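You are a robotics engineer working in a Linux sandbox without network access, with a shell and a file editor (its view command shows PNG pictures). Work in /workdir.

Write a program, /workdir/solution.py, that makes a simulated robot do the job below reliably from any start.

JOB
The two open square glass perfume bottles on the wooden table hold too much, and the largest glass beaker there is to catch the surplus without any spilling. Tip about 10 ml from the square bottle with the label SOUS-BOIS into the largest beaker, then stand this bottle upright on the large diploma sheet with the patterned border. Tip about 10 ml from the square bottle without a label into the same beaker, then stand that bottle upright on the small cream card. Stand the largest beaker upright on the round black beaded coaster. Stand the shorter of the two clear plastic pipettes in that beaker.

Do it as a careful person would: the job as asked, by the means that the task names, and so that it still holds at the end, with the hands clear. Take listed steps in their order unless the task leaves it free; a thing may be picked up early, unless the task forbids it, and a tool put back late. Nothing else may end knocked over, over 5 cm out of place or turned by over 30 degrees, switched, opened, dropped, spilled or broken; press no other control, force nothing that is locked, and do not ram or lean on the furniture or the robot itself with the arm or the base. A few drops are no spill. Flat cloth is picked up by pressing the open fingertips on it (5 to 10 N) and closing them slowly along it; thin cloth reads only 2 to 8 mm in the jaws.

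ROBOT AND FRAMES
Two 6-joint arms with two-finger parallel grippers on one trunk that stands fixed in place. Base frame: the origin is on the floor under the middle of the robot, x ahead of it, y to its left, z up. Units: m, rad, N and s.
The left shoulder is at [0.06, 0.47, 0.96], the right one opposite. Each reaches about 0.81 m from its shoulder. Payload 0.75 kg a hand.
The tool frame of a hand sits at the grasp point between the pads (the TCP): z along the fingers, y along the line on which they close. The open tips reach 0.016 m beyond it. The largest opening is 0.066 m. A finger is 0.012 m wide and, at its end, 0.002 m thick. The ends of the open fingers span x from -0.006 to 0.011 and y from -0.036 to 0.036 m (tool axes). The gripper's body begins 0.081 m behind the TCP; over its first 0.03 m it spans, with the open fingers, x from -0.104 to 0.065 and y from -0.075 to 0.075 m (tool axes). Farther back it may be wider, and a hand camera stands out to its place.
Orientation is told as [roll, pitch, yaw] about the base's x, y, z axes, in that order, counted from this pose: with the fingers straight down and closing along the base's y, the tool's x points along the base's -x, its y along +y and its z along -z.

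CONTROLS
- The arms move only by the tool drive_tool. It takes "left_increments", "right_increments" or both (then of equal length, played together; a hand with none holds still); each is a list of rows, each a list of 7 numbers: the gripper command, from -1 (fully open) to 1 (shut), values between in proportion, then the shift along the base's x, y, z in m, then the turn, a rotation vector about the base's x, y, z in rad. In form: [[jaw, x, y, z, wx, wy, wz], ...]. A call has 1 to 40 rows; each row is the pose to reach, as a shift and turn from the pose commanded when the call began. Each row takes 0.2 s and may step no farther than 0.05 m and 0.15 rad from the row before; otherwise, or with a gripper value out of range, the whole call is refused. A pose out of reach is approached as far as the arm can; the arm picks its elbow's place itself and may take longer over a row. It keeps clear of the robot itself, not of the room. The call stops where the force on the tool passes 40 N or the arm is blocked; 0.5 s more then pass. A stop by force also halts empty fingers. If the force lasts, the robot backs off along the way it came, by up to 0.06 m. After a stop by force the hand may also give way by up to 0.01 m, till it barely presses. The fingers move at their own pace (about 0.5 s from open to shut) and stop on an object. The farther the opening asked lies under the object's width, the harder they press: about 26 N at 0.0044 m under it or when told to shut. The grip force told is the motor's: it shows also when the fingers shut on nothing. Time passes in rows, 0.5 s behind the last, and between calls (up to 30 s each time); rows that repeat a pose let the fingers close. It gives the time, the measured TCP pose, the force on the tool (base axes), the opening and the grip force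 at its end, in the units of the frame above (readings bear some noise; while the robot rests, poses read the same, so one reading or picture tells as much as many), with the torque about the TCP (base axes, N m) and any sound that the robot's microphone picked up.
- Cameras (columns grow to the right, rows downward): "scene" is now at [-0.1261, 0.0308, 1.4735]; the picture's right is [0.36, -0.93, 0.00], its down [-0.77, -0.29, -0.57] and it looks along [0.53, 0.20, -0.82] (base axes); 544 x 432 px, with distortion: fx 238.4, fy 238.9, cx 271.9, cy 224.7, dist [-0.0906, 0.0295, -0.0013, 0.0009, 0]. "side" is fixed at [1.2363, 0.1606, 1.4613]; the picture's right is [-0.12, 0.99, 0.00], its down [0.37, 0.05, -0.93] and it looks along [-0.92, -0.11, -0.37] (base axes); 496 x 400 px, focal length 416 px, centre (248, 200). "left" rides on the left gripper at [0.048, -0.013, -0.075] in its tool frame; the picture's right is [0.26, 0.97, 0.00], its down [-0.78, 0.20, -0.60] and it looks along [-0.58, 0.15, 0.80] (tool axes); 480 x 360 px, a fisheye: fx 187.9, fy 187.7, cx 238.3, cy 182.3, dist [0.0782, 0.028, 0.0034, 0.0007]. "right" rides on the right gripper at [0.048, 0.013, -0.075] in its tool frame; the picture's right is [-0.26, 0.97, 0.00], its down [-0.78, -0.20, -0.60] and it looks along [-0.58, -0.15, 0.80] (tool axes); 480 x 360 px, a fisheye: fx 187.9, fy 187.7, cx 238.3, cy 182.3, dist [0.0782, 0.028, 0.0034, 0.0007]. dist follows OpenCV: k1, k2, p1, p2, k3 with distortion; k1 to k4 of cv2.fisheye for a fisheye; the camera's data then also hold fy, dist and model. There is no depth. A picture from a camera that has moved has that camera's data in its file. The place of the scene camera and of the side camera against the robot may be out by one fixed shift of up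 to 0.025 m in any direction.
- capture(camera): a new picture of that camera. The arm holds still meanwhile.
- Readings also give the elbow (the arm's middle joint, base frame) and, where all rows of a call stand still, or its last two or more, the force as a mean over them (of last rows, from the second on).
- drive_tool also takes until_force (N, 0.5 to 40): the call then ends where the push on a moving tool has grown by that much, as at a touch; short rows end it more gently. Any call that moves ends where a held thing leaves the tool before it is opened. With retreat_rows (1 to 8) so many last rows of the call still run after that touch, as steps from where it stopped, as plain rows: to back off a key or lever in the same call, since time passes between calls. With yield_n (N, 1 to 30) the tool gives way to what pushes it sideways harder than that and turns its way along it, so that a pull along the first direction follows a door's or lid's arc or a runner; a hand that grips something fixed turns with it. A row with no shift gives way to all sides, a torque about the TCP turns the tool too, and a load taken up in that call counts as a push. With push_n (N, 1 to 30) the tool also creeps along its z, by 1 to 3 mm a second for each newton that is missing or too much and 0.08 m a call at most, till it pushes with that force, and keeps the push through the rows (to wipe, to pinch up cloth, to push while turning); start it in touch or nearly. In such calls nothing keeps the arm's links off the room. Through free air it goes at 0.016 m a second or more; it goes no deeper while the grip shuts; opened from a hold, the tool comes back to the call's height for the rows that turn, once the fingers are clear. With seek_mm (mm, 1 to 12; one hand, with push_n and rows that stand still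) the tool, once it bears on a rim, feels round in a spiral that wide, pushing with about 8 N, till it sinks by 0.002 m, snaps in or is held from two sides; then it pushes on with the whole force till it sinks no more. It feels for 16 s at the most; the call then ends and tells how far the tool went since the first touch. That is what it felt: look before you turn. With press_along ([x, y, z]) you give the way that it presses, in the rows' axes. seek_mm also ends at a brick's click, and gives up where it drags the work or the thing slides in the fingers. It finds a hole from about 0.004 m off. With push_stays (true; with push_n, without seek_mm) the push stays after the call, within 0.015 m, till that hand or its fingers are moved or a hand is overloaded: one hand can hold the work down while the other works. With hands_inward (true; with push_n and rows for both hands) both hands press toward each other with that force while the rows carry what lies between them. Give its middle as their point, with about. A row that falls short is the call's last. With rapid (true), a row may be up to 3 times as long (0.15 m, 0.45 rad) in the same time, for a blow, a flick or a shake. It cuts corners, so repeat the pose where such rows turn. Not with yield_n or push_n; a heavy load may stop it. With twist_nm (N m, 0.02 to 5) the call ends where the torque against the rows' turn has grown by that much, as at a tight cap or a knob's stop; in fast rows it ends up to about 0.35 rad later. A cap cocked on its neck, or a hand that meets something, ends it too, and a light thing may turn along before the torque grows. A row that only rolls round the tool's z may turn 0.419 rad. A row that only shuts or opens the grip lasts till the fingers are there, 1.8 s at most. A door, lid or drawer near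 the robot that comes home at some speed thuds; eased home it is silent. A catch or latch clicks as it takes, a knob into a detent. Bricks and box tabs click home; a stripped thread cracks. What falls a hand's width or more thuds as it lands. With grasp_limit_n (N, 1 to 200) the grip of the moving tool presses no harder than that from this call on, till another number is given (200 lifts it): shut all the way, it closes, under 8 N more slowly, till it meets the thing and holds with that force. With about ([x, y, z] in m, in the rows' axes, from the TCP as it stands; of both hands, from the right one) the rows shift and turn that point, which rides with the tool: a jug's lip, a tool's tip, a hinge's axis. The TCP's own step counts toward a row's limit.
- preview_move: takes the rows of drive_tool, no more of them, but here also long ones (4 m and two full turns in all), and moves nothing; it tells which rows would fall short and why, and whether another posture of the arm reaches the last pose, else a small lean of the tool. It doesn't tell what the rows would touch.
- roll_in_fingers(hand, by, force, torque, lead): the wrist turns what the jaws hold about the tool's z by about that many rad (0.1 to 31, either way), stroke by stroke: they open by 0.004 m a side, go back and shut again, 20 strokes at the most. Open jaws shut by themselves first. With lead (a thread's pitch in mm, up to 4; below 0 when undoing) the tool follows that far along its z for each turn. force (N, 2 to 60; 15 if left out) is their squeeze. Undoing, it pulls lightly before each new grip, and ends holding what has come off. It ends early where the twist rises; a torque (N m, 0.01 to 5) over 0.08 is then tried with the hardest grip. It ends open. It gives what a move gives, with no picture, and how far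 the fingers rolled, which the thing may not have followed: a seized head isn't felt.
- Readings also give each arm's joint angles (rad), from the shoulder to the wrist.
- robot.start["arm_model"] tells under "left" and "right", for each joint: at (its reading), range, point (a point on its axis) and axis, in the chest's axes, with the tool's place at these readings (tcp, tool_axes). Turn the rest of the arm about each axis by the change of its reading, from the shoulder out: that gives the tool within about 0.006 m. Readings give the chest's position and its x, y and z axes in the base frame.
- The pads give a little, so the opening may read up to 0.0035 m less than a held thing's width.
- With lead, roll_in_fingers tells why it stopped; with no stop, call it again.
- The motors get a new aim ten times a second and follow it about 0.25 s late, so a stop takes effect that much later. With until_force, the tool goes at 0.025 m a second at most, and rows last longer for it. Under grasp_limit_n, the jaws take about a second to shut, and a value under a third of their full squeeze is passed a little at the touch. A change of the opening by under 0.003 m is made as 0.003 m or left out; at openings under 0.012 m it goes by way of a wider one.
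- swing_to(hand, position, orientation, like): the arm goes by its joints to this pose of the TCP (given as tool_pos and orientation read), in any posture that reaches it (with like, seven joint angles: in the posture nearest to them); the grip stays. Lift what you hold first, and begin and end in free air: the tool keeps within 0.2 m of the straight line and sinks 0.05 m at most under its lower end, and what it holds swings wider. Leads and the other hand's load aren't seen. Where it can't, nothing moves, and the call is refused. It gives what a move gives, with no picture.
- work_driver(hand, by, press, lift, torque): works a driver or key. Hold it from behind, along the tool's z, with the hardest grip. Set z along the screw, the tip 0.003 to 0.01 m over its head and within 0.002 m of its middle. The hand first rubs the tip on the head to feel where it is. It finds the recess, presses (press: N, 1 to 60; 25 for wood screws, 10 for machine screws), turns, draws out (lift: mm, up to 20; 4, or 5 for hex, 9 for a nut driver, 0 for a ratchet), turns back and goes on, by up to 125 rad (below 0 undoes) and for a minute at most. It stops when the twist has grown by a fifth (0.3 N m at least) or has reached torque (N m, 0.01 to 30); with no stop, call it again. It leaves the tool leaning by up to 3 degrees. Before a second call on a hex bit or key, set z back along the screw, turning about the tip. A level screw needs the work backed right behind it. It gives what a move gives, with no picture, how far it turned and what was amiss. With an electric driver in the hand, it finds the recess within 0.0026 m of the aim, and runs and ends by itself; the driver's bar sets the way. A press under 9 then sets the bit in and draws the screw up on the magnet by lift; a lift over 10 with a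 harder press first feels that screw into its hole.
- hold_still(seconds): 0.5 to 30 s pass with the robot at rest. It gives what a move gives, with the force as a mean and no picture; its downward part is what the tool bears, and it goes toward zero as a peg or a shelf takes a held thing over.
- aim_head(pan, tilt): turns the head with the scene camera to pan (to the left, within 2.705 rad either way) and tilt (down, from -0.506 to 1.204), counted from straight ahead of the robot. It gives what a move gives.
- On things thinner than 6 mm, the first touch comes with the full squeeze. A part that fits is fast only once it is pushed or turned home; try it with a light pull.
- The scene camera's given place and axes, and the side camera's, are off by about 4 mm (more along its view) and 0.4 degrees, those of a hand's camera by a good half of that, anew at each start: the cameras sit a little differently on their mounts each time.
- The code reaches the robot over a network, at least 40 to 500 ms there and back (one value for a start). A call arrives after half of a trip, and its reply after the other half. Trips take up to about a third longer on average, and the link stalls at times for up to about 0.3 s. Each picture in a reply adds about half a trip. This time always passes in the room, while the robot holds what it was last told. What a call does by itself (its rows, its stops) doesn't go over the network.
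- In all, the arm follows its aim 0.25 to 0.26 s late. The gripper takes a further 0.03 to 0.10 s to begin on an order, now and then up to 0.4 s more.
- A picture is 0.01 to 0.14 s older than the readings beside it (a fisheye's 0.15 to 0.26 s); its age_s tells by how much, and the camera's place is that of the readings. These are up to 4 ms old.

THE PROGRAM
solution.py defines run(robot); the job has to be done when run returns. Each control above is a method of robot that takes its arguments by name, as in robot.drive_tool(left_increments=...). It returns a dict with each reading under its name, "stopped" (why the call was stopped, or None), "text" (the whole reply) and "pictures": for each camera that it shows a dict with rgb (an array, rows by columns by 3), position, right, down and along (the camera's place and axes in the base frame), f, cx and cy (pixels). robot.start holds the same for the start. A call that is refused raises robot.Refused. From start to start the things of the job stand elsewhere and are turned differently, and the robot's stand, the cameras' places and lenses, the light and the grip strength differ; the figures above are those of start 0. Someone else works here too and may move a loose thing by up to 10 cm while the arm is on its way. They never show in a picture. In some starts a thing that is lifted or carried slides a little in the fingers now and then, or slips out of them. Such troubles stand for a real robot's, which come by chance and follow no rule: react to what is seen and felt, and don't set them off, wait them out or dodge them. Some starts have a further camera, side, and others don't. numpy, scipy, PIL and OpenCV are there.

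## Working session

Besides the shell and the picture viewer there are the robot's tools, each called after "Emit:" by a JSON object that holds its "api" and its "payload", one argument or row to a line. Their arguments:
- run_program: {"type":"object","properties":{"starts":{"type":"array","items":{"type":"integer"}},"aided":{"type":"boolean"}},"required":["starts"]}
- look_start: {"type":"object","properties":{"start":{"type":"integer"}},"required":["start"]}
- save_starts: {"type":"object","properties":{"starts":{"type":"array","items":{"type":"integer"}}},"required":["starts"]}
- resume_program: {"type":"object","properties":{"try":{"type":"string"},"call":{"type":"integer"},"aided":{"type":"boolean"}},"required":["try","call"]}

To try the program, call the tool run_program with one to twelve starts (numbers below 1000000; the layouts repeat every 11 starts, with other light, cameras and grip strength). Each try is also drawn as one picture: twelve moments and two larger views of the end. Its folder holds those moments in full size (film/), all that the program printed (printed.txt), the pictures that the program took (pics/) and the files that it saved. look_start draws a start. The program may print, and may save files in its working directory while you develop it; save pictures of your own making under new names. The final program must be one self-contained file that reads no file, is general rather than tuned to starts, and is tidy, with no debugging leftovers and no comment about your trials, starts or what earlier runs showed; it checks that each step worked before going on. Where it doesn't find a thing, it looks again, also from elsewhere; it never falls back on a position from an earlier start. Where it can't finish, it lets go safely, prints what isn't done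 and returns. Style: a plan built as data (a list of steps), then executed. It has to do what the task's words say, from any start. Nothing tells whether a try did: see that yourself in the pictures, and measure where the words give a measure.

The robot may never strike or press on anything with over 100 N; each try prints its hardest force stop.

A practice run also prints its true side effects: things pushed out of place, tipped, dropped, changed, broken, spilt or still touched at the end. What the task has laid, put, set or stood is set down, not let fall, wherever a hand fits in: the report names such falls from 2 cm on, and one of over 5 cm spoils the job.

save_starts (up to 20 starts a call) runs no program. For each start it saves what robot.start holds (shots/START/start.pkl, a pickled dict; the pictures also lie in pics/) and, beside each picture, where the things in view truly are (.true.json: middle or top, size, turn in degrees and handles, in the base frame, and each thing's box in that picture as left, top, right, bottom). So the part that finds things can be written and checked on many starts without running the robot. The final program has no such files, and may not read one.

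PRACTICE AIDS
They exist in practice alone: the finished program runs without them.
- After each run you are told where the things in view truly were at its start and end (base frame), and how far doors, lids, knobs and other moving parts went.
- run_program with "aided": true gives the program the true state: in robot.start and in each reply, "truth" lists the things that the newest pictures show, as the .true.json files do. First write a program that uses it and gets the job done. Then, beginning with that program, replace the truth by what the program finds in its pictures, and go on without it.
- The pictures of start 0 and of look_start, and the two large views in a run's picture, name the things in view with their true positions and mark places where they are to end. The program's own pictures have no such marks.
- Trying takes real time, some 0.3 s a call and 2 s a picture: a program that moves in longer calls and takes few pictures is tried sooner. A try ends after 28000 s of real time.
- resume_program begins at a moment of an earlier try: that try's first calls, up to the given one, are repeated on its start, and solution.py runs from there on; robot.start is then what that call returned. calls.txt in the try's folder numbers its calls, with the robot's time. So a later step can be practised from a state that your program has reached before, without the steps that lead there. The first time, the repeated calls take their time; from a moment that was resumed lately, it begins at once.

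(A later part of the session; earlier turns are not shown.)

Emit:
{"api": "run_program", "payload": {
  "starts": [11,12,13,14,15,16,17,18,19,20,21],
  "aided": true
}}

```text
start 11: the program ran to its end; ended at 469 s after 190 calls; force stops 0; side effects: none; picture: runs/014_start11/film.png
truly, at the start (base frame, m): Sous-Bois perfume bottle middle [0.328, 0.284, 0.975], turned -48.0 degrees; large glass beaker middle [0.427, 0.05, 0.988], turned -90.0 degrees; diploma card middle [0.407, 0.462, 0.94], turned -178.0 degrees; unlabelled perfume bottle middle [0.416, 0.338, 0.975], turned 0.0 degrees; scent test card middle [0.52, 0.16, 0.94], turned -90.0 degrees; beaded black coaster middle [0.394, 0.17, 0.951], turned -176.0 degrees; short plastic pipette middle [0.442, 0.001, 0.945], turned -90.0 degrees; perfume bottle cap middle [0.35, 0.6, 0.952], turned -90.0 degrees; long plastic pipette middle [0.525, 0.546, 0.947], turned -177.0 degrees; small glass funnel middle [0.606, 0.417, 0.985], turned -90.0 degrees; long glass funnel middle [0.675, 0.413, 1.045], turned -90.0 degrees
truly, at the end (base frame, m): Sous-Bois perfume bottle middle [0.407, 0.462, 0.976], turned 45.0 degrees; large glass beaker middle [0.392, 0.169, 0.995], turned -9.0 degrees; diploma card middle [0.407, 0.462, 0.94], turned -178.0 degrees; unlabelled perfume bottle middle [0.52, 0.157, 0.976], turned -60.0 degrees; scent test card middle [0.52, 0.16, 0.94], turned -90.0 degrees; beaded black coaster middle [0.394, 0.17, 0.951], turned -176.0 degrees; short plastic pipette middle [0.401, 0.16, 1.018], turned 49.0 degrees; perfume bottle cap middle [0.35, 0.6, 0.952], turned -90.0 degrees; long plastic pipette middle [0.525, 0.546, 0.947], turned -177.0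 degrees; small glass funnel middle [0.606, 0.417, 0.985], turned -90.0 degrees; long glass funnel middle [0.675, 0.413, 1.045], turned -90.0 degrees

start 12: the program ran to its end; ended at 630 s after 235 calls; force stops 0; side effects: none; picture: runs/014_start12/film.png
truly, at the start (base frame, m): Sous-Bois perfume bottle middle [0.289, 0.018, 0.975], turned -41.0 degrees; large glass beaker middle [0.377, -0.2, 0.988], turned -90.0 degrees; diploma card middle [0.357, 0.212, 0.94], turned -178.0 degrees; unlabelled perfume bottle middle [0.354, 0.098, 0.975], turned 157.0 degrees; scent test card middle [0.47, -0.09, 0.94], turned -90.0 degrees; beaded black coaster middle [0.35, -0.1, 0.951], turned -90.0 degrees; short plastic pipette middle [0.392, -0.249, 0.945], turned -90.0 degrees; perfume bottle cap middle [0.3, 0.35, 0.952], turned -90.0 degrees; long plastic pipette middle [0.475, 0.296, 0.947], turned -177.0 degrees; small glass funnel middle [0.556, 0.167, 0.985], turned -90.0 degrees
truly, at the end (base frame, m): Sous-Bois perfume bottle middle [0.356, 0.212, 0.976], turned -178.0 degrees; large glass beaker middle [0.349, -0.104, 0.995], turned -145.0 degrees; diploma card middle [0.357, 0.211, 0.94], turned -178.0 degrees; unlabelled perfume bottle middle [0.469, -0.091, 0.976], turned 166.0 degrees; scent test card middle [0.47, -0.09, 0.94], turned -90.0 degrees; beaded black coaster middle [0.349, -0.102, 0.951], turned -90.0 degrees; short plastic pipette middle [0.361, -0.101, 1.018], turned 124.0 degrees; perfume bottle cap middle [0.3, 0.35, 0.952], turned -90.0 degrees; long plastic pipette middle [0.475, 0.296, 0.947], turned -177.0 degrees

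start 13: the program ran to its end; ended at 532 s after 192 calls; force stops 0; side effects: none; picture: runs/014_start13/film.png
truly, at the start (base frame, m): Sous-Bois perfume bottle middle [0.365, -0.097, 0.975], turned 96.0 degrees; large glass beaker middle [0.477, -0.35, 0.988], turned -90.0 degrees; diploma card middle [0.457, 0.062, 0.94], turned -178.0 degrees; unlabelled perfume bottle middle [0.465, -0.135, 0.975], turned -114.0 degrees; scent test card middle [0.57, -0.24, 0.94], turned -90.0 degrees; beaded black coaster middle [0.45, -0.25, 0.951], turned -90.0 degrees; short plastic pipette middle [0.492, -0.399, 0.945], turned -90.0 degrees; perfume bottle cap middle [0.4, 0.2, 0.952], turned -90.0 degrees; long plastic pipette middle [0.575, 0.146, 0.947], turned -177.0 degrees
truly, at the end (base frame, m): Sous-Bois perfume bottle middle [0.412, 0.047, 0.976], turned 46.0 degrees; large glass beaker middle [0.446, -0.25, 0.995], turned -3.0 degrees; diploma card middle [0.457, 0.062, 0.94], turned -178.0 degrees; unlabelled perfume bottle middle [0.568, -0.242, 0.976], turned 151.0 degrees; scent test card middle [0.57, -0.24, 0.94], turned -90.0 degrees; beaded black coaster middle [0.45, -0.25, 0.951], turned -90.0 degrees; short plastic pipette middle [0.458, -0.253, 1.018], turned 87.0 degrees; perfume bottle cap middle [0.4, 0.2, 0.952], turned -90.0 degrees; long plastic pipette middle [0.575, 0.146, 0.947], turned -177.0 degrees

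start 14: the program ran to its end; ended at 474 s after 187 calls; force stops 0; side effects: none; picture: runs/014_start14/film.png
truly, at the start (base frame, m): Sous-Bois perfume bottle middle [0.339, 0.031, 0.975], turned -178.0 degrees; large glass beaker middle [0.377, -0.2, 0.988], turned -90.0 degrees; diploma card middle [0.357, 0.212, 0.94], turned -178.0 degrees; unlabelled perfume bottle middle [0.45, 0.062, 0.975], turned 12.0 degrees; scent test card middle [0.47, -0.09, 0.94], turned -90.0 degrees; beaded black coaster middle [0.341, -0.069, 0.951], turned -85.0 degrees; short plastic pipette middle [0.392, -0.249, 0.945], turned -90.0 degrees; perfume bottle cap middle [0.3, 0.35, 0.952], turned -90.0 degrees; long plastic pipette middle [0.475, 0.296, 0.947], turned -177.0 degrees; small glass funnel middle [0.556, 0.167, 0.985], turned -90.0 degrees
truly, at the end (base frame, m): Sous-Bois perfume bottle middle [0.31, 0.19, 0.976], turned -102.0 degrees; large glass beaker middle [0.343, -0.071, 0.995], turned 165.0 degrees; diploma card middle [0.357, 0.212, 0.94], turned -178.0 degrees; unlabelled perfume bottle middle [0.469, -0.093, 0.976], turned -33.0 degrees; scent test card middle [0.47, -0.09, 0.94], turned -90.0 degrees; beaded black coaster middle [0.341, -0.07, 0.951], turned -85.0 degrees; short plastic pipette middle [0.352, -0.062, 1.018], turned 139.0 degrees; perfume bottle cap middle [0.3, 0.35, 0.952], turned -90.0 degrees; long plastic pipette middle [0.475, 0.296, 0.947], turned -177.0 degrees; small glass funnel middle [0.556, 0.167, 0.985], turned -90.0 degrees

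start 15: the program ran to its end; ended at 521 s after 204 calls; force stops 0; side effects: none; picture: runs/014_start15/film.png
truly, at the start (base frame, m): Sous-Bois perfume bottle middle [0.343, 0.347, 0.975], turned 52.0 degrees; large glass beaker middle [0.427, 0.05, 0.988], turned -90.0 degrees; diploma card middle [0.407, 0.462, 0.94], turned -178.0 degrees; unlabelled perfume bottle middle [0.433, 0.291, 0.975], turned 123.0 degrees; scent test card middle [0.52, 0.16, 0.94], turned -90.0 degrees; beaded black coaster middle [0.4, 0.15, 0.951], turned -90.0 degrees; short plastic pipette middle [0.442, 0.001, 0.945], turned -90.0 degrees; perfume bottle cap middle [0.35, 0.6, 0.952], turned -90.0 degrees; long plastic pipette middle [0.525, 0.546, 0.947], turned -177.0 degrees; small glass funnel middle [0.606, 0.417, 0.985], turned -90.0 degrees; long glass funnel middle [0.675, 0.413, 1.045], turned -90.0 degrees
truly, at the end (base frame, m): Sous-Bois perfume bottle middle [0.41, 0.462, 0.976], turned 1.0 degrees; large glass beaker middle [0.401, 0.148, 0.995], turned 4.0 degrees; diploma card middle [0.407, 0.462, 0.94], turned -178.0 degrees; unlabelled perfume bottle middle [0.522, 0.157, 0.976], turned 119.0 degrees; scent test card middle [0.52, 0.16, 0.94], turned -90.0 degrees; beaded black coaster middle [0.4, 0.15, 0.951], turned -90.0 degrees; short plastic pipette middle [0.409, 0.138, 1.018], turned 48.0 degrees; perfume bottle cap middle [0.35, 0.6, 0.952], turned -90.0 degrees; long plastic pipette middle [0.525, 0.546, 0.947], turned -177.0 degrees; small glass funnel middle [0.606, 0.417, 0.985], turned -90.0 degrees; long glass funnel middle [0.675, 0.413, 1.045], turned -90.0 degrees

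start 16: the program ran to its end; ended at 431 s after 186 calls; force stops 0; side effects: none; picture: runs/014_start16/film.png
truly, at the start (base frame, m): Sous-Bois perfume bottle middle [0.375, 0.266, 0.975], turned -108.0 degrees; large glass beaker middle [0.358, -0.072, 0.988], turned 3.0 degrees; diploma card middle [0.407, 0.462, 0.94], turned -178.0 degrees; unlabelled perfume bottle middle [0.421, 0.344, 0.975], turned -73.0 degrees; scent test card middle [0.52, 0.16, 0.94], turned -90.0 degrees; beaded black coaster middle [0.4, 0.15, 0.951], turned -90.0 degrees; short plastic pipette middle [0.442, 0.001, 0.945], turned -90.0 degrees; perfume bottle cap middle [0.35, 0.6, 0.952], turned -90.0 degrees; long plastic pipette middle [0.525, 0.546, 0.947], turned -177.0 degrees; small glass funnel middle [0.606, 0.417, 0.985], turned -90.0 degrees; long glass funnel middle [0.675, 0.413, 1.045], turned -90.0 degrees
truly, at the end (base frame, m): Sous-Bois perfume bottle middle [0.408, 0.461, 0.976], turned -179.0 degrees; large glass beaker middle [0.399, 0.153, 0.995], turned 2.0 degrees; diploma card middle [0.407, 0.461, 0.94], turned -178.0 degrees; unlabelled perfume bottle middle [0.523, 0.156, 0.976], turned 120.0 degrees; scent test card middle [0.52, 0.16, 0.94], turned -90.0 degrees; beaded black coaster middle [0.4, 0.15, 0.951], turned -90.0 degrees; short plastic pipette middle [0.397, 0.14, 1.018], turned 14.0 degrees; perfume bottle cap middle [0.35, 0.6, 0.952], turned -90.0 degrees; long plastic pipette middle [0.525, 0.546, 0.947], turned -177.0 degrees; small glass funnel middle [0.606, 0.417, 0.985], turned -90.0 degrees; long glass funnel middle [0.675, 0.413, 1.045], turned -90.0 degrees

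start 17: the program ran to its end; ended at 461 s after 199 calls; force stops 1, the hardest at 40 N; side effects: none; picture: runs/014_start17/film.png
truly, at the start (base frame, m): Sous-Bois perfume bottle middle [0.388, -0.036, 0.975], turned -103.0 degrees; large glass beaker middle [0.427, -0.25, 0.988], turned -90.0 degrees; diploma card middle [0.407, 0.162, 0.94], turned -178.0 degrees; unlabelled perfume bottle middle [0.383, 0.047, 0.975], turned -6.0 degrees; scent test card middle [0.52, -0.14, 0.94], turned -90.0 degrees; beaded black coaster middle [0.4, -0.15, 0.951], turned -90.0 degrees; short plastic pipette middle [0.442, -0.299, 0.945], turned -90.0 degrees; perfume bottle cap middle [0.35, 0.3, 0.952], turned -90.0 degrees; long plastic pipette middle [0.525, 0.246, 0.947], turned -177.0 degrees
truly, at the end (base frame, m): Sous-Bois perfume bottle middle [0.358, 0.16, 0.976], turned -118.0 degrees; large glass beaker middle [0.397, -0.154, 0.995], turned 92.0 degrees; diploma card middle [0.407, 0.161, 0.94], turned -178.0 degrees; unlabelled perfume bottle middle [0.52, -0.143, 0.976], turned -29.0 degrees; scent test card middle [0.52, -0.14, 0.94], turned -90.0 degrees; beaded black coaster middle [0.399, -0.152, 0.951], turned -90.0 degrees; short plastic pipette middle [0.409, -0.159, 1.018], turned 88.0 degrees; perfume bottle cap middle [0.35, 0.3, 0.952], turned -90.0 degrees; long plastic pipette middle [0.525, 0.246, 0.947], turned -177.0 degrees

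start 18: the program ran to its end; ended at 525 s after 204 calls; force stops 0; side effects: none; picture: runs/014_start18/film.png
truly, at the start (base frame, m): Sous-Bois perfume bottle middle [0.274, 0.01, 0.975], turned -40.0 degrees; large glass beaker middle [0.377, -0.2, 0.988], turned -90.0 degrees; diploma card middle [0.357, 0.212, 0.94], turned -178.0 degrees; unlabelled perfume bottle middle [0.366, 0.03, 0.975], turned -16.0 degrees; scent test card middle [0.47, -0.09, 0.94], turned -90.0 degrees; beaded black coaster middle [0.35, -0.1, 0.951], turned -90.0 degrees; short plastic pipette middle [0.392, -0.249, 0.945], turned -90.0 degrees; perfume bottle cap middle [0.3, 0.35, 0.952], turned -90.0 degrees; long plastic pipette middle [0.475, 0.296, 0.947], turned -177.0 degrees; small glass funnel middle [0.556, 0.167, 0.985], turned -90.0 degrees
truly, at the end (base frame, m): Sous-Bois perfume bottle middle [0.31, 0.195, 0.976], turned -118.0 degrees; large glass beaker middle [0.345, -0.101, 0.995], turned 106.0 degrees; diploma card middle [0.357, 0.212, 0.94], turned -178.0 degrees; unlabelled perfume bottle middle [0.47, -0.092, 0.976], turned -16.0 degrees; scent test card middle [0.47, -0.09, 0.94], turned -90.0 degrees; beaded black coaster middle [0.348, -0.101, 0.951], turned -90.0 degrees; short plastic pipette middle [0.357, -0.098, 1.017], turned 134.0 degrees; perfume bottle cap middle [0.3, 0.35, 0.952], turned -90.0 degrees; long plastic pipette middle [0.475, 0.296, 0.947], turned -177.0 degrees

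start 19: the program ran to its end; ended at 524 s after 186 calls; force stops 0; side effects: none; picture: runs/014_start19/film.png
truly, at the start (base frame, m): Sous-Bois perfume bottle middle [0.283, 0.249, 0.975], turned 30.0 degrees; large glass beaker middle [0.377, 0.0, 0.988], turned -90.0 degrees; diploma card middle [0.357, 0.412, 0.94], turned -178.0 degrees; unlabelled perfume bottle middle [0.364, 0.257, 0.975], turned 98.0 degrees; scent test card middle [0.47, 0.11, 0.94], turned -90.0 degrees; beaded black coaster middle [0.35, 0.1, 0.951], turned -90.0 degrees; short plastic pipette middle [0.392, -0.049, 0.945], turned -90.0 degrees; perfume bottle cap middle [0.3, 0.55, 0.952], turned -90.0 degrees; long plastic pipette middle [0.475, 0.496, 0.947], turned -177.0 degrees; small glass funnel middle [0.556, 0.367, 0.985], turned -90.0 degrees; long glass funnel middle [0.625, 0.363, 1.045], turned -90.0 degrees
truly, at the end (base frame, m): Sous-Bois perfume bottle middle [0.36, 0.41, 0.976], turned 1.0 degrees; large glass beaker middle [0.352, 0.1, 0.995], turned 3.0 degrees; diploma card middle [0.357, 0.411, 0.94], turned -178.0 degrees; unlabelled perfume bottle middle [0.469, 0.108, 0.976], turned 104.0 degrees; scent test card middle [0.47, 0.11, 0.94], turned -90.0 degrees; beaded black coaster middle [0.35, 0.1, 0.951], turned -90.0 degrees; short plastic pipette middle [0.352, 0.087, 1.017], turned -175.0 degrees; perfume bottle cap middle [0.3, 0.55, 0.952], turned -90.0 degrees; long plastic pipette middle [0.475, 0.496, 0.947], turned -177.0 degrees; small glass funnel middle [0.556, 0.367, 0.985], turned -90.0 degrees; long glass funnel middle [0.625, 0.363, 1.045], turned -90.0 degrees

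start 20: the program ran to its end; ended at 460 s after 179 calls; force stops 0; side effects: none; picture: runs/014_start20/film.png
truly, at the start (base frame, m): Sous-Bois perfume bottle middle [0.302, 0.212, 0.975], turned 162.0 degrees; large glass beaker middle [0.377, 0.0, 0.988], turned -90.0 degrees; diploma card middle [0.357, 0.412, 0.94], turned -178.0 degrees; unlabelled perfume bottle middle [0.389, 0.248, 0.975], turned 102.0 degrees; scent test card middle [0.47, 0.11, 0.94], turned -90.0 degrees; beaded black coaster middle [0.35, 0.1, 0.951], turned -90.0 degrees; short plastic pipette middle [0.392, -0.049, 0.945], turned -90.0 degrees; perfume bottle cap middle [0.3, 0.55, 0.952], turned -90.0 degrees; long plastic pipette middle [0.475, 0.496, 0.947], turned -177.0 degrees; small glass funnel middle [0.556, 0.367, 0.985], turned -90.0 degrees; long glass funnel middle [0.625, 0.363, 1.045], turned -90.0 degrees
truly, at the end (base frame, m): Sous-Bois perfume bottle middle [0.358, 0.411, 0.976], turned -179.0 degrees; large glass beaker middle [0.353, 0.099, 0.995], turned -131.0 degrees; diploma card middle [0.357, 0.411, 0.94], turned -178.0 degrees; unlabelled perfume bottle middle [0.469, 0.108, 0.976], turned 119.0 degrees; scent test card middle [0.47, 0.11, 0.94], turned -90.0 degrees; beaded black coaster middle [0.351, 0.1, 0.951], turned -90.0 degrees; short plastic pipette middle [0.344, 0.09, 1.017], turned 144.0 degrees; perfume bottle cap middle [0.3, 0.55, 0.952], turned -90.0 degrees; long plastic pipette middle [0.475, 0.496, 0.947], turned -177.0 degrees; small glass funnel middle [0.556, 0.367, 0.985], turned -90.0 degrees; long glass funnel middle [0.625, 0.363, 1.045], turned -90.0 degrees

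start 21: the program ran to its end; ended at 490 s after 192 calls; force stops 0; side effects: none; picture: runs/014_start21/film.png
truly, at the start (base frame, m): Sous-Bois perfume bottle middle [0.284, 0.259, 0.975], turned -80.0 degrees; large glass beaker middle [0.377, 0.0, 0.988], turned -90.0 degrees; diploma card middle [0.357, 0.412, 0.94], turned -178.0 degrees; unlabelled perfume bottle middle [0.366, 0.218, 0.975], turned 75.0 degrees; scent test card middle [0.47, 0.11, 0.94], turned -90.0 degrees; beaded black coaster middle [0.35, 0.1, 0.951], turned -90.0 degrees; short plastic pipette middle [0.392, -0.049, 0.945], turned -90.0 degrees; perfume bottle cap middle [0.3, 0.55, 0.952], turned -90.0 degrees; long plastic pipette middle [0.475, 0.496, 0.947], turned -177.0 degrees; small glass funnel middle [0.556, 0.367, 0.985], turned -90.0 degrees; long glass funnel middle [0.625, 0.363, 1.045], turned -90.0 degrees
truly, at the end (base frame, m): Sous-Bois perfume bottle middle [0.357, 0.411, 0.976], turned 1.0 degrees; large glass beaker middle [0.349, 0.1, 0.995], turned 20.0 degrees; diploma card middle [0.357, 0.411, 0.94], turned -178.0 degrees; unlabelled perfume bottle middle [0.471, 0.107, 0.976], turned -60.0 degrees; scent test card middle [0.47, 0.11, 0.94], turned -90.0 degrees; beaded black coaster middle [0.35, 0.1, 0.951], turned -90.0 degrees; short plastic pipette middle [0.352, 0.087, 1.018], turned -153.0 degrees; perfume bottle cap middle [0.3, 0.55, 0.952], turned -90.0 degrees; long plastic pipette middle [0.475, 0.496, 0.947], turned -177.0 degrees; small glass funnel middle [0.556, 0.367, 0.985], turned -90.0 degrees; long glass funnel middle [0.625, 0.363, 1.045], turned -90.0 degrees
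```

```bash
cd /workdir/runs; for s in 11 12 13 14 15 16 17 18 19 20 21; do echo "== $s"; grep -E 'GAUGE|Trou|Error|took|STOPPED|Not done|  find|hold fit|reached|Setback' 014_start$s/log.txt | cut -c18-170 | sed 's/^ *//'; done
```

```text
== 11
took with left pitch 55 gap 0.0335 [0.    0.    0.036]
hold fit 0.52 change [-1.3  0.6 -0.2 -0.1 -0.1  0.1] ml [32.3 32.3 32. ]
GAUGE 32.2 labelled bottle poured 0.0
reached 100.9
hold fit 0.55 change [-0.2  0.1  0.  -0.1 -0.1  0.1] ml [22.  21.9 21.7]
GAUGE 21.9 labelled bottle poured 10.3
took with left pitch 55 gap 0.0335 [0.001 0.    0.037]
hold fit 0.51 change [-0.7  0.3  0.2 -0.2 -0.1  0.4] ml [38.3 38.3 37.7]
GAUGE 38.1 plain bottle poured 0.0
reached 95.1
hold fit 0.52 change [ 0.   0.2 -0.  -0.1 -0.   0.5] ml [28.  28.  27.7]
GAUGE 27.9 plain bottle poured 10.2
took with left pitch 70 gap 0.0038 [ 0.006 -0.034  0.08 ]
took with left pitch 55 gap 0.0116 [-0.057  0.     0.018]
find plain bottle
== 12
took with right pitch 50 gap 0.0335 [-0.001  0.     0.038]
hold fit 0.47 change [-1.4  0.3  0.8 -0.3  0.1  0. ] ml [32.2 31.7 31.8]
GAUGE 31.9 labelled bottle poured 0.0
reached 102.2
hold fit 0.49 change [-0.   0.1  0.  -0.1 -0.   0.1] ml [20.9 21.7 22.1]
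GAUGE 21.6 labelled bottle poured 10.3
took with left pitch 50 gap 0.0335 [0.    0.    0.037]
took with left pitch 55 gap 0.0335 [0.    0.    0.038]
took with right pitch 60 gap 0.0335 [0.002 0.    0.037]
hold fit 0.55 change [ 0.8  0.1  0.7 -0.2  0.3 -0. ] ml [35.4 35.2 34.9]
GAUGE 35.2 plain bottle poured 0.0
reached 98.3
hold fit 0.55 change [ 0.1 -0.  -0.  -0.   0.2 -0.1] ml [25.6 25.5 25. ]
GAUGE 25.4 plain bottle poured 9.8
took with right pitch 90 gap 0.0029 [0.017 0.03  0.082]
Trouble the beaker isn't where it was
er isn't where it was.
took with right pitch 65 gap 0.0114 [-0.058  0.     0.019]
== 13
took with right pitch 55 gap 0.0335 [0.    0.    0.038]
hold fit 0.52 change [-0.1  1.   0.8 -0.4  0.   0.1] ml [32.1 31.6 31.9]
GAUGE 31.9 labelled bottle poured 0.0
reached 102.7
hold fit 0.54 change [-0.  -0.   0.  -0.2 -0.1  0. ] ml [21.1 22.  21.4]
GAUGE 21.5 labelled bottle poured 10.4
took with right pitch 50 gap 0.0336 [0.002 0.    0.04 ]
hold fit 0.51 change [-0.4  0.3  0.8  0.1  0.3 -0.1] ml [40.5 40.3 40.4]
GAUGE 40.4 plain bottle poured 0.0
reached 93.5
hold fit 0.51 change [-0.1  0.1  0.   0.1  0.2  0.1] ml [30.4 30.1 30. ]
GAUGE 30.2 plain bottle poured 10.2
took with right pitch 90 gap 0.0022 [-0.032  0.012  0.079]
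took with right pitch 65 gap 0.0115 [-0.057  0.     0.02 ]
== 14
took with right pitch 35 gap 0.0336 [0.001 0.    0.04 ]
hold fit 0.60 change [ 0.9  0.4  2.  -0.2 -0.1  0.2] ml [30.7 31.5 31.8]
GAUGE 31.3 labelled bottle poured 0.0
reached 103.8
hold fit 0.60 change [ 0.2  0.2  0.1 -0.2 -0.2  0.1] ml [20.1 21.  22. ]
GAUGE 21.0 labelled bottle poured 10.3
took with right pitch 40 gap 0.0336 [-0.     0.     0.038]
hold fit 0.47 change [ 1.9  1.5  1.6  0.1 -0.   0.3] ml [30.9 31.4 31.4]
GAUGE 31.2 plain bottle poured 0.0
reached 103.9
hold fit 0.47 change [ 0.1  0.1  0.2 -0.1 -0.1  0.2] ml [19.6 19.8 20.5]
GAUGE 20.0 plain bottle poured 11.3
took with right pitch 90 gap 0.0038 [0.017 0.03  0.082]
took with right pitch 65 gap 0.0115 [-0.057  0.     0.018]
== 15
took with left pitch 60 gap 0.0337 [0.001 0.    0.038]
hold fit 0.54 change [-2.1 -0.8  0.7 -0.2  0.2  1.1] ml [33.3 33.1 32.7]
GAUGE 33.0 labelled bottle poured 0.0
reached 99.7
hold fit 0.58 change [-0.3  0.2  0.2 -0.3 -0.   0.7] ml [25.4 25.6 25. ]
GAUGE 25.4 labelled bottle poured 7.7
reached 101.2
hold fit 0.57 change [ 0.   0.2 -0.1 -0.3 -0.   0.3] ml [24.4 24.8 24.2]
GAUGE 24.5 labelled bottle poured 8.5
took with left pitch 60 gap 0.0337 [0.001 0.    0.039]
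hold fit 0.51 change [-1.5 -0.4  0.1  0.3  0.2 -0. ] ml [34.4 34.4 34. ]
GAUGE 34.3 plain bottle poured 0.0
reached 98.1
hold fit 0.52 change [ 0.   0.  -0.   0.1  0.2 -0.1] ml [24.6 24.7 24.5]
GAUGE 24.6 plain bottle poured 9.7
took with left pitch 60 gap 0.0048 [-0.018  0.029  0.081]
find plain bottle
took with left pitch 55 gap 0.0115 [-0.056  0.     0.017]
== 16
took with left pitch 70 gap 0.0335 [-0.002  0.     0.038]
hold fit 0.56 change [-1.9  0.3  0.9  0.1  0.2  0.1] ml [31.9 31.4 30.2]
GAUGE 31.2 labelled bottle poured 0.0
reached 101.3
hold fit 0.55 change [-0.2 -0.1  0.1  0.3  0.2 -0. ] ml [21.7 21.5 21. ]
GAUGE 21.4 labelled bottle poured 9.8
took with left pitch 70 gap 0.0337 [0.    0.    0.037]
hold fit 0.56 change [ 1.6  0.   0.9 -0.2  0.3  1.3] ml [33.  32.4 31.4]
GAUGE 32.3 plain bottle poured 0.0
reached 100.2
hold fit 0.55 change [ 0.1 -0.   0.   0.1  0.2  0.5] ml [22.7 22.7 22. ]
GAUGE 22.5 plain bottle poured 9.8
took with left pitch 60 gap 0.0065 [-0.035 -0.001  0.079]
took with left pitch 65 gap 0.0114 [-0.057  0.     0.019]
== 17
took with right pitch 45 gap 0.0335 [0.001 0.    0.039]
hold fit 0.47 change [ 3.  -0.9  1.4  0.2 -0.2  0.3] ml [31.3 31.7 31.7]
GAUGE 31.6 labelled bottle poured 0.0
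reached 103.4
hold fit 0.48 change [ 0.2 -0.1  0.1  0.2 -0.   0. ] ml [19.9 20.5 21.2]
GAUGE 20.5 labelled bottle poured 11.0
took with right pitch 45 gap 0.0335 [0.001 0.    0.036]
STOPPED stopped in row 6 (right hand): the force on the tool passed its limit at 40 N (the readings are from after the stop); the commanded pose is
Trouble the right arm stopped: stopped in row 6 (right hand): the force on the tool passed its limit at 40 N (the readings are from after the stop)
Trouble the right arm stopped: stopped in row 6 (right hand): the force on the tool passed its limit at 40 N (the readings are from after the stop); 
t arm stopped: stopped in row 6 (right hand): the force on the tool passed its limit at 40 N (the readings are from after the stop); the commanded pose i
hold fit 0.50 change [ 0.6 -1.   1.1 -0.  -0.   0. ] ml [33.5 34.  34.2]
GAUGE 33.9 plain bottle poured 0.0
reached 100.7
hold fit 0.50 change [-0.   0.   0.1  0.  -0.  -0.1] ml [22.4 23.3 23.1]
GAUGE 23.0 plain bottle poured 10.9
took with right pitch 90 gap 0.0039 [0.017 0.03  0.082]
Trouble the beaker isn't where it was
er isn't where it was.
took with right pitch 65 gap 0.0115 [-0.059  0.     0.019]
== 18
took with left pitch 50 gap 0.0336 [0.001 0.    0.039]
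took with right pitch 35 gap 0.0331 [-0.001  0.     0.037]
hold fit 0.61 change [-2.5  0.8 -0.5 -0.1 -0.1 -0.2] ml [31.9 32.2 32.7]
GAUGE 32.3 labelled bottle poured 0.0
reached 102.4
hold fit 0.60 change [-0.  -0.   0.  -0.1 -0.1 -0.1] ml [21.3 21.9 22.4]
GAUGE 21.9 labelled bottle poured 10.4
took with right pitch 35 gap 0.0336 [0.    0.    0.039]
hold fit 0.62 change [ 0.6  1.   0.3 -0.3 -0.3  0.2] ml [38.2 38.  38.4]
GAUGE 38.2 plain bottle poured 0.0
reached 95.9
hold fit 0.61 change [ 0.1  0.   0.  -0.3 -0.2  0.2] ml [27.  27.5 27.8]
GAUGE 27.4 plain bottle poured 10.8
took with right pitch 90 gap 0.0038 [0.018 0.029 0.08 ]
took with right pitch 65 gap 0.0115 [-0.058  0.     0.019]
== 19
took with left pitch 60 gap 0.0334 [-0.002  0.     0.038]
hold fit 0.49 change [-0.2  0.8 -1.3 -0.1  0.  -0.2] ml [33.  32.7 32.3]
GAUGE 32.7 labelled bottle poured 0.0
reached 100.4
hold fit 0.55 change [ 0.6  0.3 -0.9  0.1  0.1  0.3] ml [23.7 23.6 23.5]
GAUGE 23.6 labelled bottle poured 9.0
took with left pitch 60 gap 0.0336 [-0.001  0.     0.039]
hold fit 0.53 change [ 1.2  1.3  1.1  0.2  0.2 -0.2] ml [39.1 38.9 38.3]
GAUGE 38.7 plain bottle poured 0.0
reached 93.6
hold fit 0.51 change [ 7.7  0.  -5.4  0.2 -1.   0.4] ml [30.1 29.8 29.2]
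GAUGE 29.7 plain bottle poured 9.0
took with left pitch 60 gap 0.0065 [-0.017  0.03   0.081]
took with right pitch 55 gap 0.0114 [-0.056  0.     0.019]
== 20
took with left pitch 60 gap 0.0336 [0.   0.   0.04]
hold fit 0.60 change [ 0.1  0.5 -9.8 -0.3 -4.3  0.1] ml [33.4 32.6 32.2]
GAUGE 32.7 labelled bottle poured 0.0
reached 99.7
hold fit 0.60 change [-0.1 -0.1 -0.1  0.1 -0.   0.1] ml [24.2 23.7 23.2]
GAUGE 23.7 labelled bottle poured 9.0
took with left pitch 60 gap 0.0336 [-0.001  0.     0.039]
hold fit 0.53 change [-1.3  0.5  0.3  0.   0.2  0. ] ml [39.1 38.8 38.8]
GAUGE 38.9 plain bottle poured 0.0
reached 94.0
hold fit 0.52 change [ 0.1 -0.  -0.   0.   0.2  0.1] ml [29.4 29.  28.8]
GAUGE 29.1 plain bottle poured 9.8
took with left pitch 60 gap 0.0053 [-0.035  0.001  0.081]
took with right pitch 55 gap 0.0115 [-0.057  0.     0.019]
== 21
took with left pitch 60 gap 0.0334 [-0.001  0.     0.038]
hold fit 0.54 change [ 0.   0.6  0.9 -0.   0.2  0.3] ml [32.5 32.5 32.3]
GAUGE 32.4 labelled bottle poured 0.0
reached 100.2
hold fit 0.53 change [ 0.1 -0.1 -0.2  0.1  0.1  0.2] ml [23.3 23.3 23.4]
GAUGE 23.3 labelled bottle poured 9.1
took with left pitch 60 gap 0.0334 [0.001 0.    0.038]
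hold fit 0.53 change [ 0.4  0.8  0.7 -0.1  0.3 -0.2] ml [42.1 41.9 42.1]
GAUGE 42.0 plain bottle poured 0.0
reached 90.4
hold fit 0.53 change [ 0.2 -0.1 -0.   0.1  0.2 -0. ] ml [32.1 32.  31.6]
GAUGE 31.9 plain bottle poured 10.1
took with left pitch 60 gap 0.0051 [-0.017  0.03   0.081]
took with right pitch 55 gap 0.0115 [-0.057  0.     0.02 ]
```

```bash
cat /tmp/ks1.txt | cut -c1-260 | awk 'length($0)>0' | grep -vE 'off [0-9]+ $' ; wc -l /tmp/ks1.txt
```

```text
0 1 ('labelled bottle', array([0.36 , 0.031]))  [] time 7 cpu 1 bend 9.00 carry 0 off 0 no hand can take the labelled bottle. no hand can take the labelled bottle. no hand can take the labelled bottle. no hand can take the labelled bottle. FAILED 2 
1 1 ('labelled bottle', array([0.333, 0.048]))  [] time 7 cpu 1 bend 9.00 carry 0 off 0 no hand can take the labelled bottle. no hand can take the labelled bottle. no hand can take the labelled bottle. no hand can take the labelled bottle. FAILED 2 
6 2 ('card', array([ 0.565, -0.303])) l:R55 p:R45 ['e1.0/b35', 'e1.0/b35'] time 191 cpu 19 bend 0.75 carry 118 off 0 there is no way for the right arm. there is no way for the right arm. there is no way for the right arm. there is no way for the right arm. FAI
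6 5 ('coaster', array([0.371, 0.08 ])) l:L70 p:L70 b:L60 ['e0.4/b35', 'e0.4/b35'] time 226 cpu 8 bend 0.51 carry 140 off 16 no hand can take the short pipette. no hand can take the short pipette. no hand can take the short pipette. no hand can take the short p
8 10 ('plain bottle', array([0.338, 0.288]))  [] time 3 cpu 0 bend 9.00 carry 0 off 0 no hand can take the labelled bottle. no hand can take the labelled bottle. no hand can take the labelled bottle. no hand can take the labelled bottle. FAILED 2 
110 /tmp/ks1.txt
```

```bash
cd /workdir/runs; grep -n -B14 -A25 'STOPPED' 014_start17/log.txt | cut -c1-520
```

```text
64-[  85   224  923]      presence ['coaster'] fit 0.80 share 1.00 off [6. 1.]
65-[  85   224  923]      presence ['long pipette'] fit 0.65 share 1.00 off [ 6. 14.]
66-[  85   224  923]      presence ['labelled bottle'] fit 0.51 share 1.00 off [ 6. -0.]
67-[  85   224  923]      presence ['plain bottle'] fit 0.50 share 1.00 off [9. 3.]
68-[  88   231  942]      slide right False [ 0.7  0.8 -7.7] [-0.7  0.1 -0.3] F [ 8. 33.  6.]
69-[  89   232  945]      slide right False [-1.3 -0.1 -4.1] [-0.3  0.1  0. ] F [ 5. 28.  3.]
70-[  90   234  949]      slide right False [-1.   1.2  1.5] [ 0.2 -0.1  0.5] F [-2. -8. -8.]
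71-[  91   236  956]      slide right  [ 1.3 -0.  12. ] [ 1.2 -0.1 -0. ] F [0. 5. 6.]
72-[  92   238  961]      slide right True [ 0.3 -0.5 -2.7] [-0.1  0.1 -0.3] F [ -2. -12.   1.]
73-[  93   239  964]      slide right True [ 0.8  0.4 -2.5] [ 0.1 -0.3 -0.2] F [ 7. 24.  4.]
74-[  94   240  968]      slide right True [ 0.6  0.4 -2.4] [ 0.1 -0.3 -0.1] F [-2. -8. -6.]
75-[  96   244  985]      slide right  [ 0.  -0.7 -4. ] [-0.3 -0.   0.1] F [ -9. -34.  -9.]
76-[  96   244  985]      took with right pitch 45 gap 0.0335 [0.001 0.    0.036]
77-[  96   244  985]    arrive
78:[  97   247  997]      STOPPED stopped in row 6 (right hand): the force on the tool passed its limit at 40 N (the readings are from after the stop); the commanded pose is now the measured one clock: 247.4
79-left_tool_pos: [0.2974, 0.472, 1.1607]
80-left_orientation: [-0.003, -0.033, 0.003]
81-left_ft_force: [0.3, 0.1, 0.0]
82-left_torque: [0.0, 0.02, -0.02]
83-left_finger_gap: 0.0659
84-left_finger_force: 0.0
85-left_joint angles: [-0.01, -0.368, 0.0, 1.602, 0.003, 1.874, -0.007]
86-left_elbow: [0.0079, 0.4692, 1.261]
87-right_tool_pos: [0.3758, 0.05, 1.0197]
88-right_orientation: [0.068, -0.797, -0.161]
89-right_ft_
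90-[  97   247  997]      Trouble the right arm stopped: stopped in row 6 (right hand): the force on the tool passed its limit at 40 N (the readings are from after the stop); the commanded pose is now the measured one
91-[  97   247  997]    Trouble the right arm stopped: stopped in row 6 (right hand): the force on the tool passed its limit at 40 N (the readings are from after the stop); the commanded pose is now the measured one
92-Setback: the right arm stopped: stopped in row 6 (right hand): the force on the tool passed its limit at 40 N (the readings are from after the stop); the commanded pose is now the measured one.
93-[  97   247  997]  recover
94-[  99   250 1003]  pour
95-[  99   250 1004]    arrive
96-[ 101   263 1049]      station az 120 [-0.096  0.026  0.01 ] ease 0.97 backdrop 0.035
97-[ 103   264 1057]    look 15 right [ 0.34  -0.255  1.107] held err [ 7. -1. -1.] tilt 50.9 true 51 yaw 121 true 122.0 gap 0.0335
98-[ 105   266 1065]    look 16 right [ 0.341 -0.255  1.111] held err [ 7. -1. -0.] tilt 56.1 true 56 yaw 119 true 120.0 gap 0.0335
99-[ 107   268 1074]    look 17 right [ 0.339 -0.257  1.112] held err [ 7. -1. -1.] tilt 60.5 true 61 yaw 119 true 120.0 gap 0.0335
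100-[ 107   268 1074]    hold fit 0.50 change [ 0.6 -1.   1.1 -0.  -0.   0. ] ml [33.5 34.  34.2]
101-[ 107   268 1074]    GAUGE 33.9 plain bottle poured 0.0
102-[ 107   268 1074]    tip 1.764
103-[ 108   268 1079]      presence ['beaker'] fit 0.39 share 0.69 off [7. 3.]
```

```bash
cd /workdir/runs; grep -n -B32 -A22 "Trouble the beaker" 014_start12/log.txt | cut -c1-330
```

```text
161-[ 178   494 2127]  checkpoint step4 call 178
162-[ 178   494 2127]  STEP Step(action='stand', thing='beaker', target='coaster', millilitres=0)
163-[ 178   494 2127]  stand
164-[ 178   494 2127]    take beaker
165-[ 180   503 2146]      look 34 right [ 0.393 -0.208  1.152] 
166-[ 181   503 2150]      presence ['coaster'] fit 0.81 share 1.00 off [-1.  0.]
167-[ 181   503 2150]      presence ['short pipette'] fit 0.86 share 1.00 off [ 0. -0.]
168-[ 181   503 2150]      presence ['beaker'] fit 0.59 share 1.00 off [-2.  0.]
169-[ 181   503 2150]      presence ['plain bottle'] fit 0.37 share 1.00 off [-2. -1.]
170-[ 184   510 2166]      slide right False [-0.9 -0.9  0.4] [-0.1 -0.1  0.3] F [3. 3. 5.]
171-[ 185   513 2171]      slide right  [-0.6 -0.6  1.2] [ 0.2 -0.4 -0. ] F [2. 2. 6.]
172-[ 187   517 2189]      slide right  [-0.   0.8 -0.9] [-0.1  0.2 -0. ] F [-10.  -8.  -8.]
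173-[ 187   517 2189]      took with right pitch 90 gap 0.0029 [0.017 0.03  0.082]
174-[ 187   517 2189]    set_down right
175-[ 189   525 2214]      look 36 right [ 0.442 -0.214  1.155] held err [-7. -3. -0.] tilt 15.7 true 15 yaw 76 true -179.0 gap 0.0029
176-[ 190   525 2218]      presence ['coaster'] fit 0.80 share 1.00 off [-1.  0.]
177-[ 190   525 2218]      presence ['short pipette'] fit 0.87 share 1.00 off [ 0. -0.]
178-[ 190   525 2218]      presence ['plain bottle'] fit 0.36 share 1.00 off [-2. -1.]
179-[ 192   534 2241]      slide right True [ 0.4  0.8 -3.7] [-0.6  0.1 -0. ] F [11. 16.  5.]
180-[ 193   535 2245]      slide right True [ 0.1  0.7 -5.5] [-0.7  0.3  0. ] F [13. 17.  6.]
181-[ 194   536 2249]      slide right True [ 0.5  0.9 -4.5] [-0.6  0.3 -0.1] F [11. 16.  5.]
182-[ 195   538 2253]      slide right True [ 0.3  1.1 -4.5] [-0.6  0.1  0.3] F [13. 17.  5.]
183-[ 196   539 2258]      slide right True [-0.   0.8 -0.6] [-0.2 -0.1  0.2] F [11. 17.  8.]
184-[ 197   541 2262]      slide right True [-0.4  0.4  4.4] [ 0.3 -0.3  0.2] F [ 9. 13. 11.]
185-[ 199   546 2273]      slide right  [-0.1  0.6  0.4] [-0.2 -0.2 -0.2] F [-13. -16. -10.]
186-[ 199   546 2273]      set [('short pipette', array([ 0.392, -0.249,  0.94 ]), -1), ('beaker', array([ 0.351, -0.1  ,  0.947]), 109), ('labelled bottle', array([0.356, 0.212, 0.941]), 2), ('plain bottle', array([ 0.471, -0.09 ,  0.941]), -15)]
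187-[ 201   548 2280]    look 38 right [ 0.361 -0.112  1.154] 
188-[ 202   548 2282]    presence ['coaster'] fit 0.72 share 1.00 off [-1. -2.]
189-[ 202   548 2283]    presence ['short pipette'] fit 0.85 share 1.00 off [ 0. -0.]
190-[ 202   548 2283]    presence ['beaker'] fit 0.44 share 1.00 off [-2. -4.]
191-[ 202   548 2283]    presence [] fit 0.56 share 1.00 off None
192-[ 202   548 2283]    presence ['plain bottle'] fit 0.51 share 1.00 off [-2. -1.]
193:[ 202   548 2283]    Trouble the beaker isn't where it was
194-Setback: the beaker isn't where it was.
195-[ 202   548 2283]  recover
196-[ 204   552 2289]  stand
197-[ 206   553 2294]    look 40 right [ 0.359 -0.117  1.155] 
198-[ 207   553 2297]    presence ['coaster'] fit 0.74 share 1.00 off [-1. -2.]
199-[ 207   553 2297]    presence ['short pipette'] fit 0.85 share 1.00 off [ 0. -0.]
200-[ 207   553 2297]    presence ['beaker'] fit 0.54 share 1.00 off [-1. -0.]
201-[ 207   553 2297]    presence ['plain bottle'] fit 0.50 share 1.00 off [-2. -1.]
202-[ 207   553 2297]  checkpoint step5 call 207
203-[ 207   553 2297]  STEP Step(action='insert', thing='short pipette', target='beaker', millilitres=0)
204-[ 207   553 2297]  insert
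205-[ 207   553 2297]    take short pipette
206-[ 209   560 2311]      look 42 right [ 0.339 -0.263  1.084] 
207-[ 210   560 2314]      presence ['short pipette'] fit 0.90 share 1.00 off [ 0. -0.]
208-[ 210   560 2314]      presence ['beaker'] fit 0.45 share 1.00 off [-1. -0.]
209-[ 210   560 2314]      presence ['plain bottle'] fit 0.53 share 1.00 off [-2. -1.]
210-[ 213   568 2329]      slide right  [-0.5  1.   1.2] [-0.1  0.3  0.1] F [-2.  2.  8.]
211-[ 215   575 2345]      slide right  [ 2.  -0.3 -2. ] [-0.  -0.  -0.3] F [ 2.  2. -7.]
212-[ 215   575 2345]      took with right pitch 65 gap 0.0114 [-0.058  0.     0.019]
213-[ 215   575 2345]    set_down right
214-[ 217   581 2363]      look 44 right [ 0.45  -0.174  1.085] held err [-1.  1. -1.] tilt 92.8 true 91 yaw 60 true -31.0 gap 0.0114
215-[ 218   581 2366]      presence ['coaster'] fit 0.75 share 1.00 off [-1. -2.]
```

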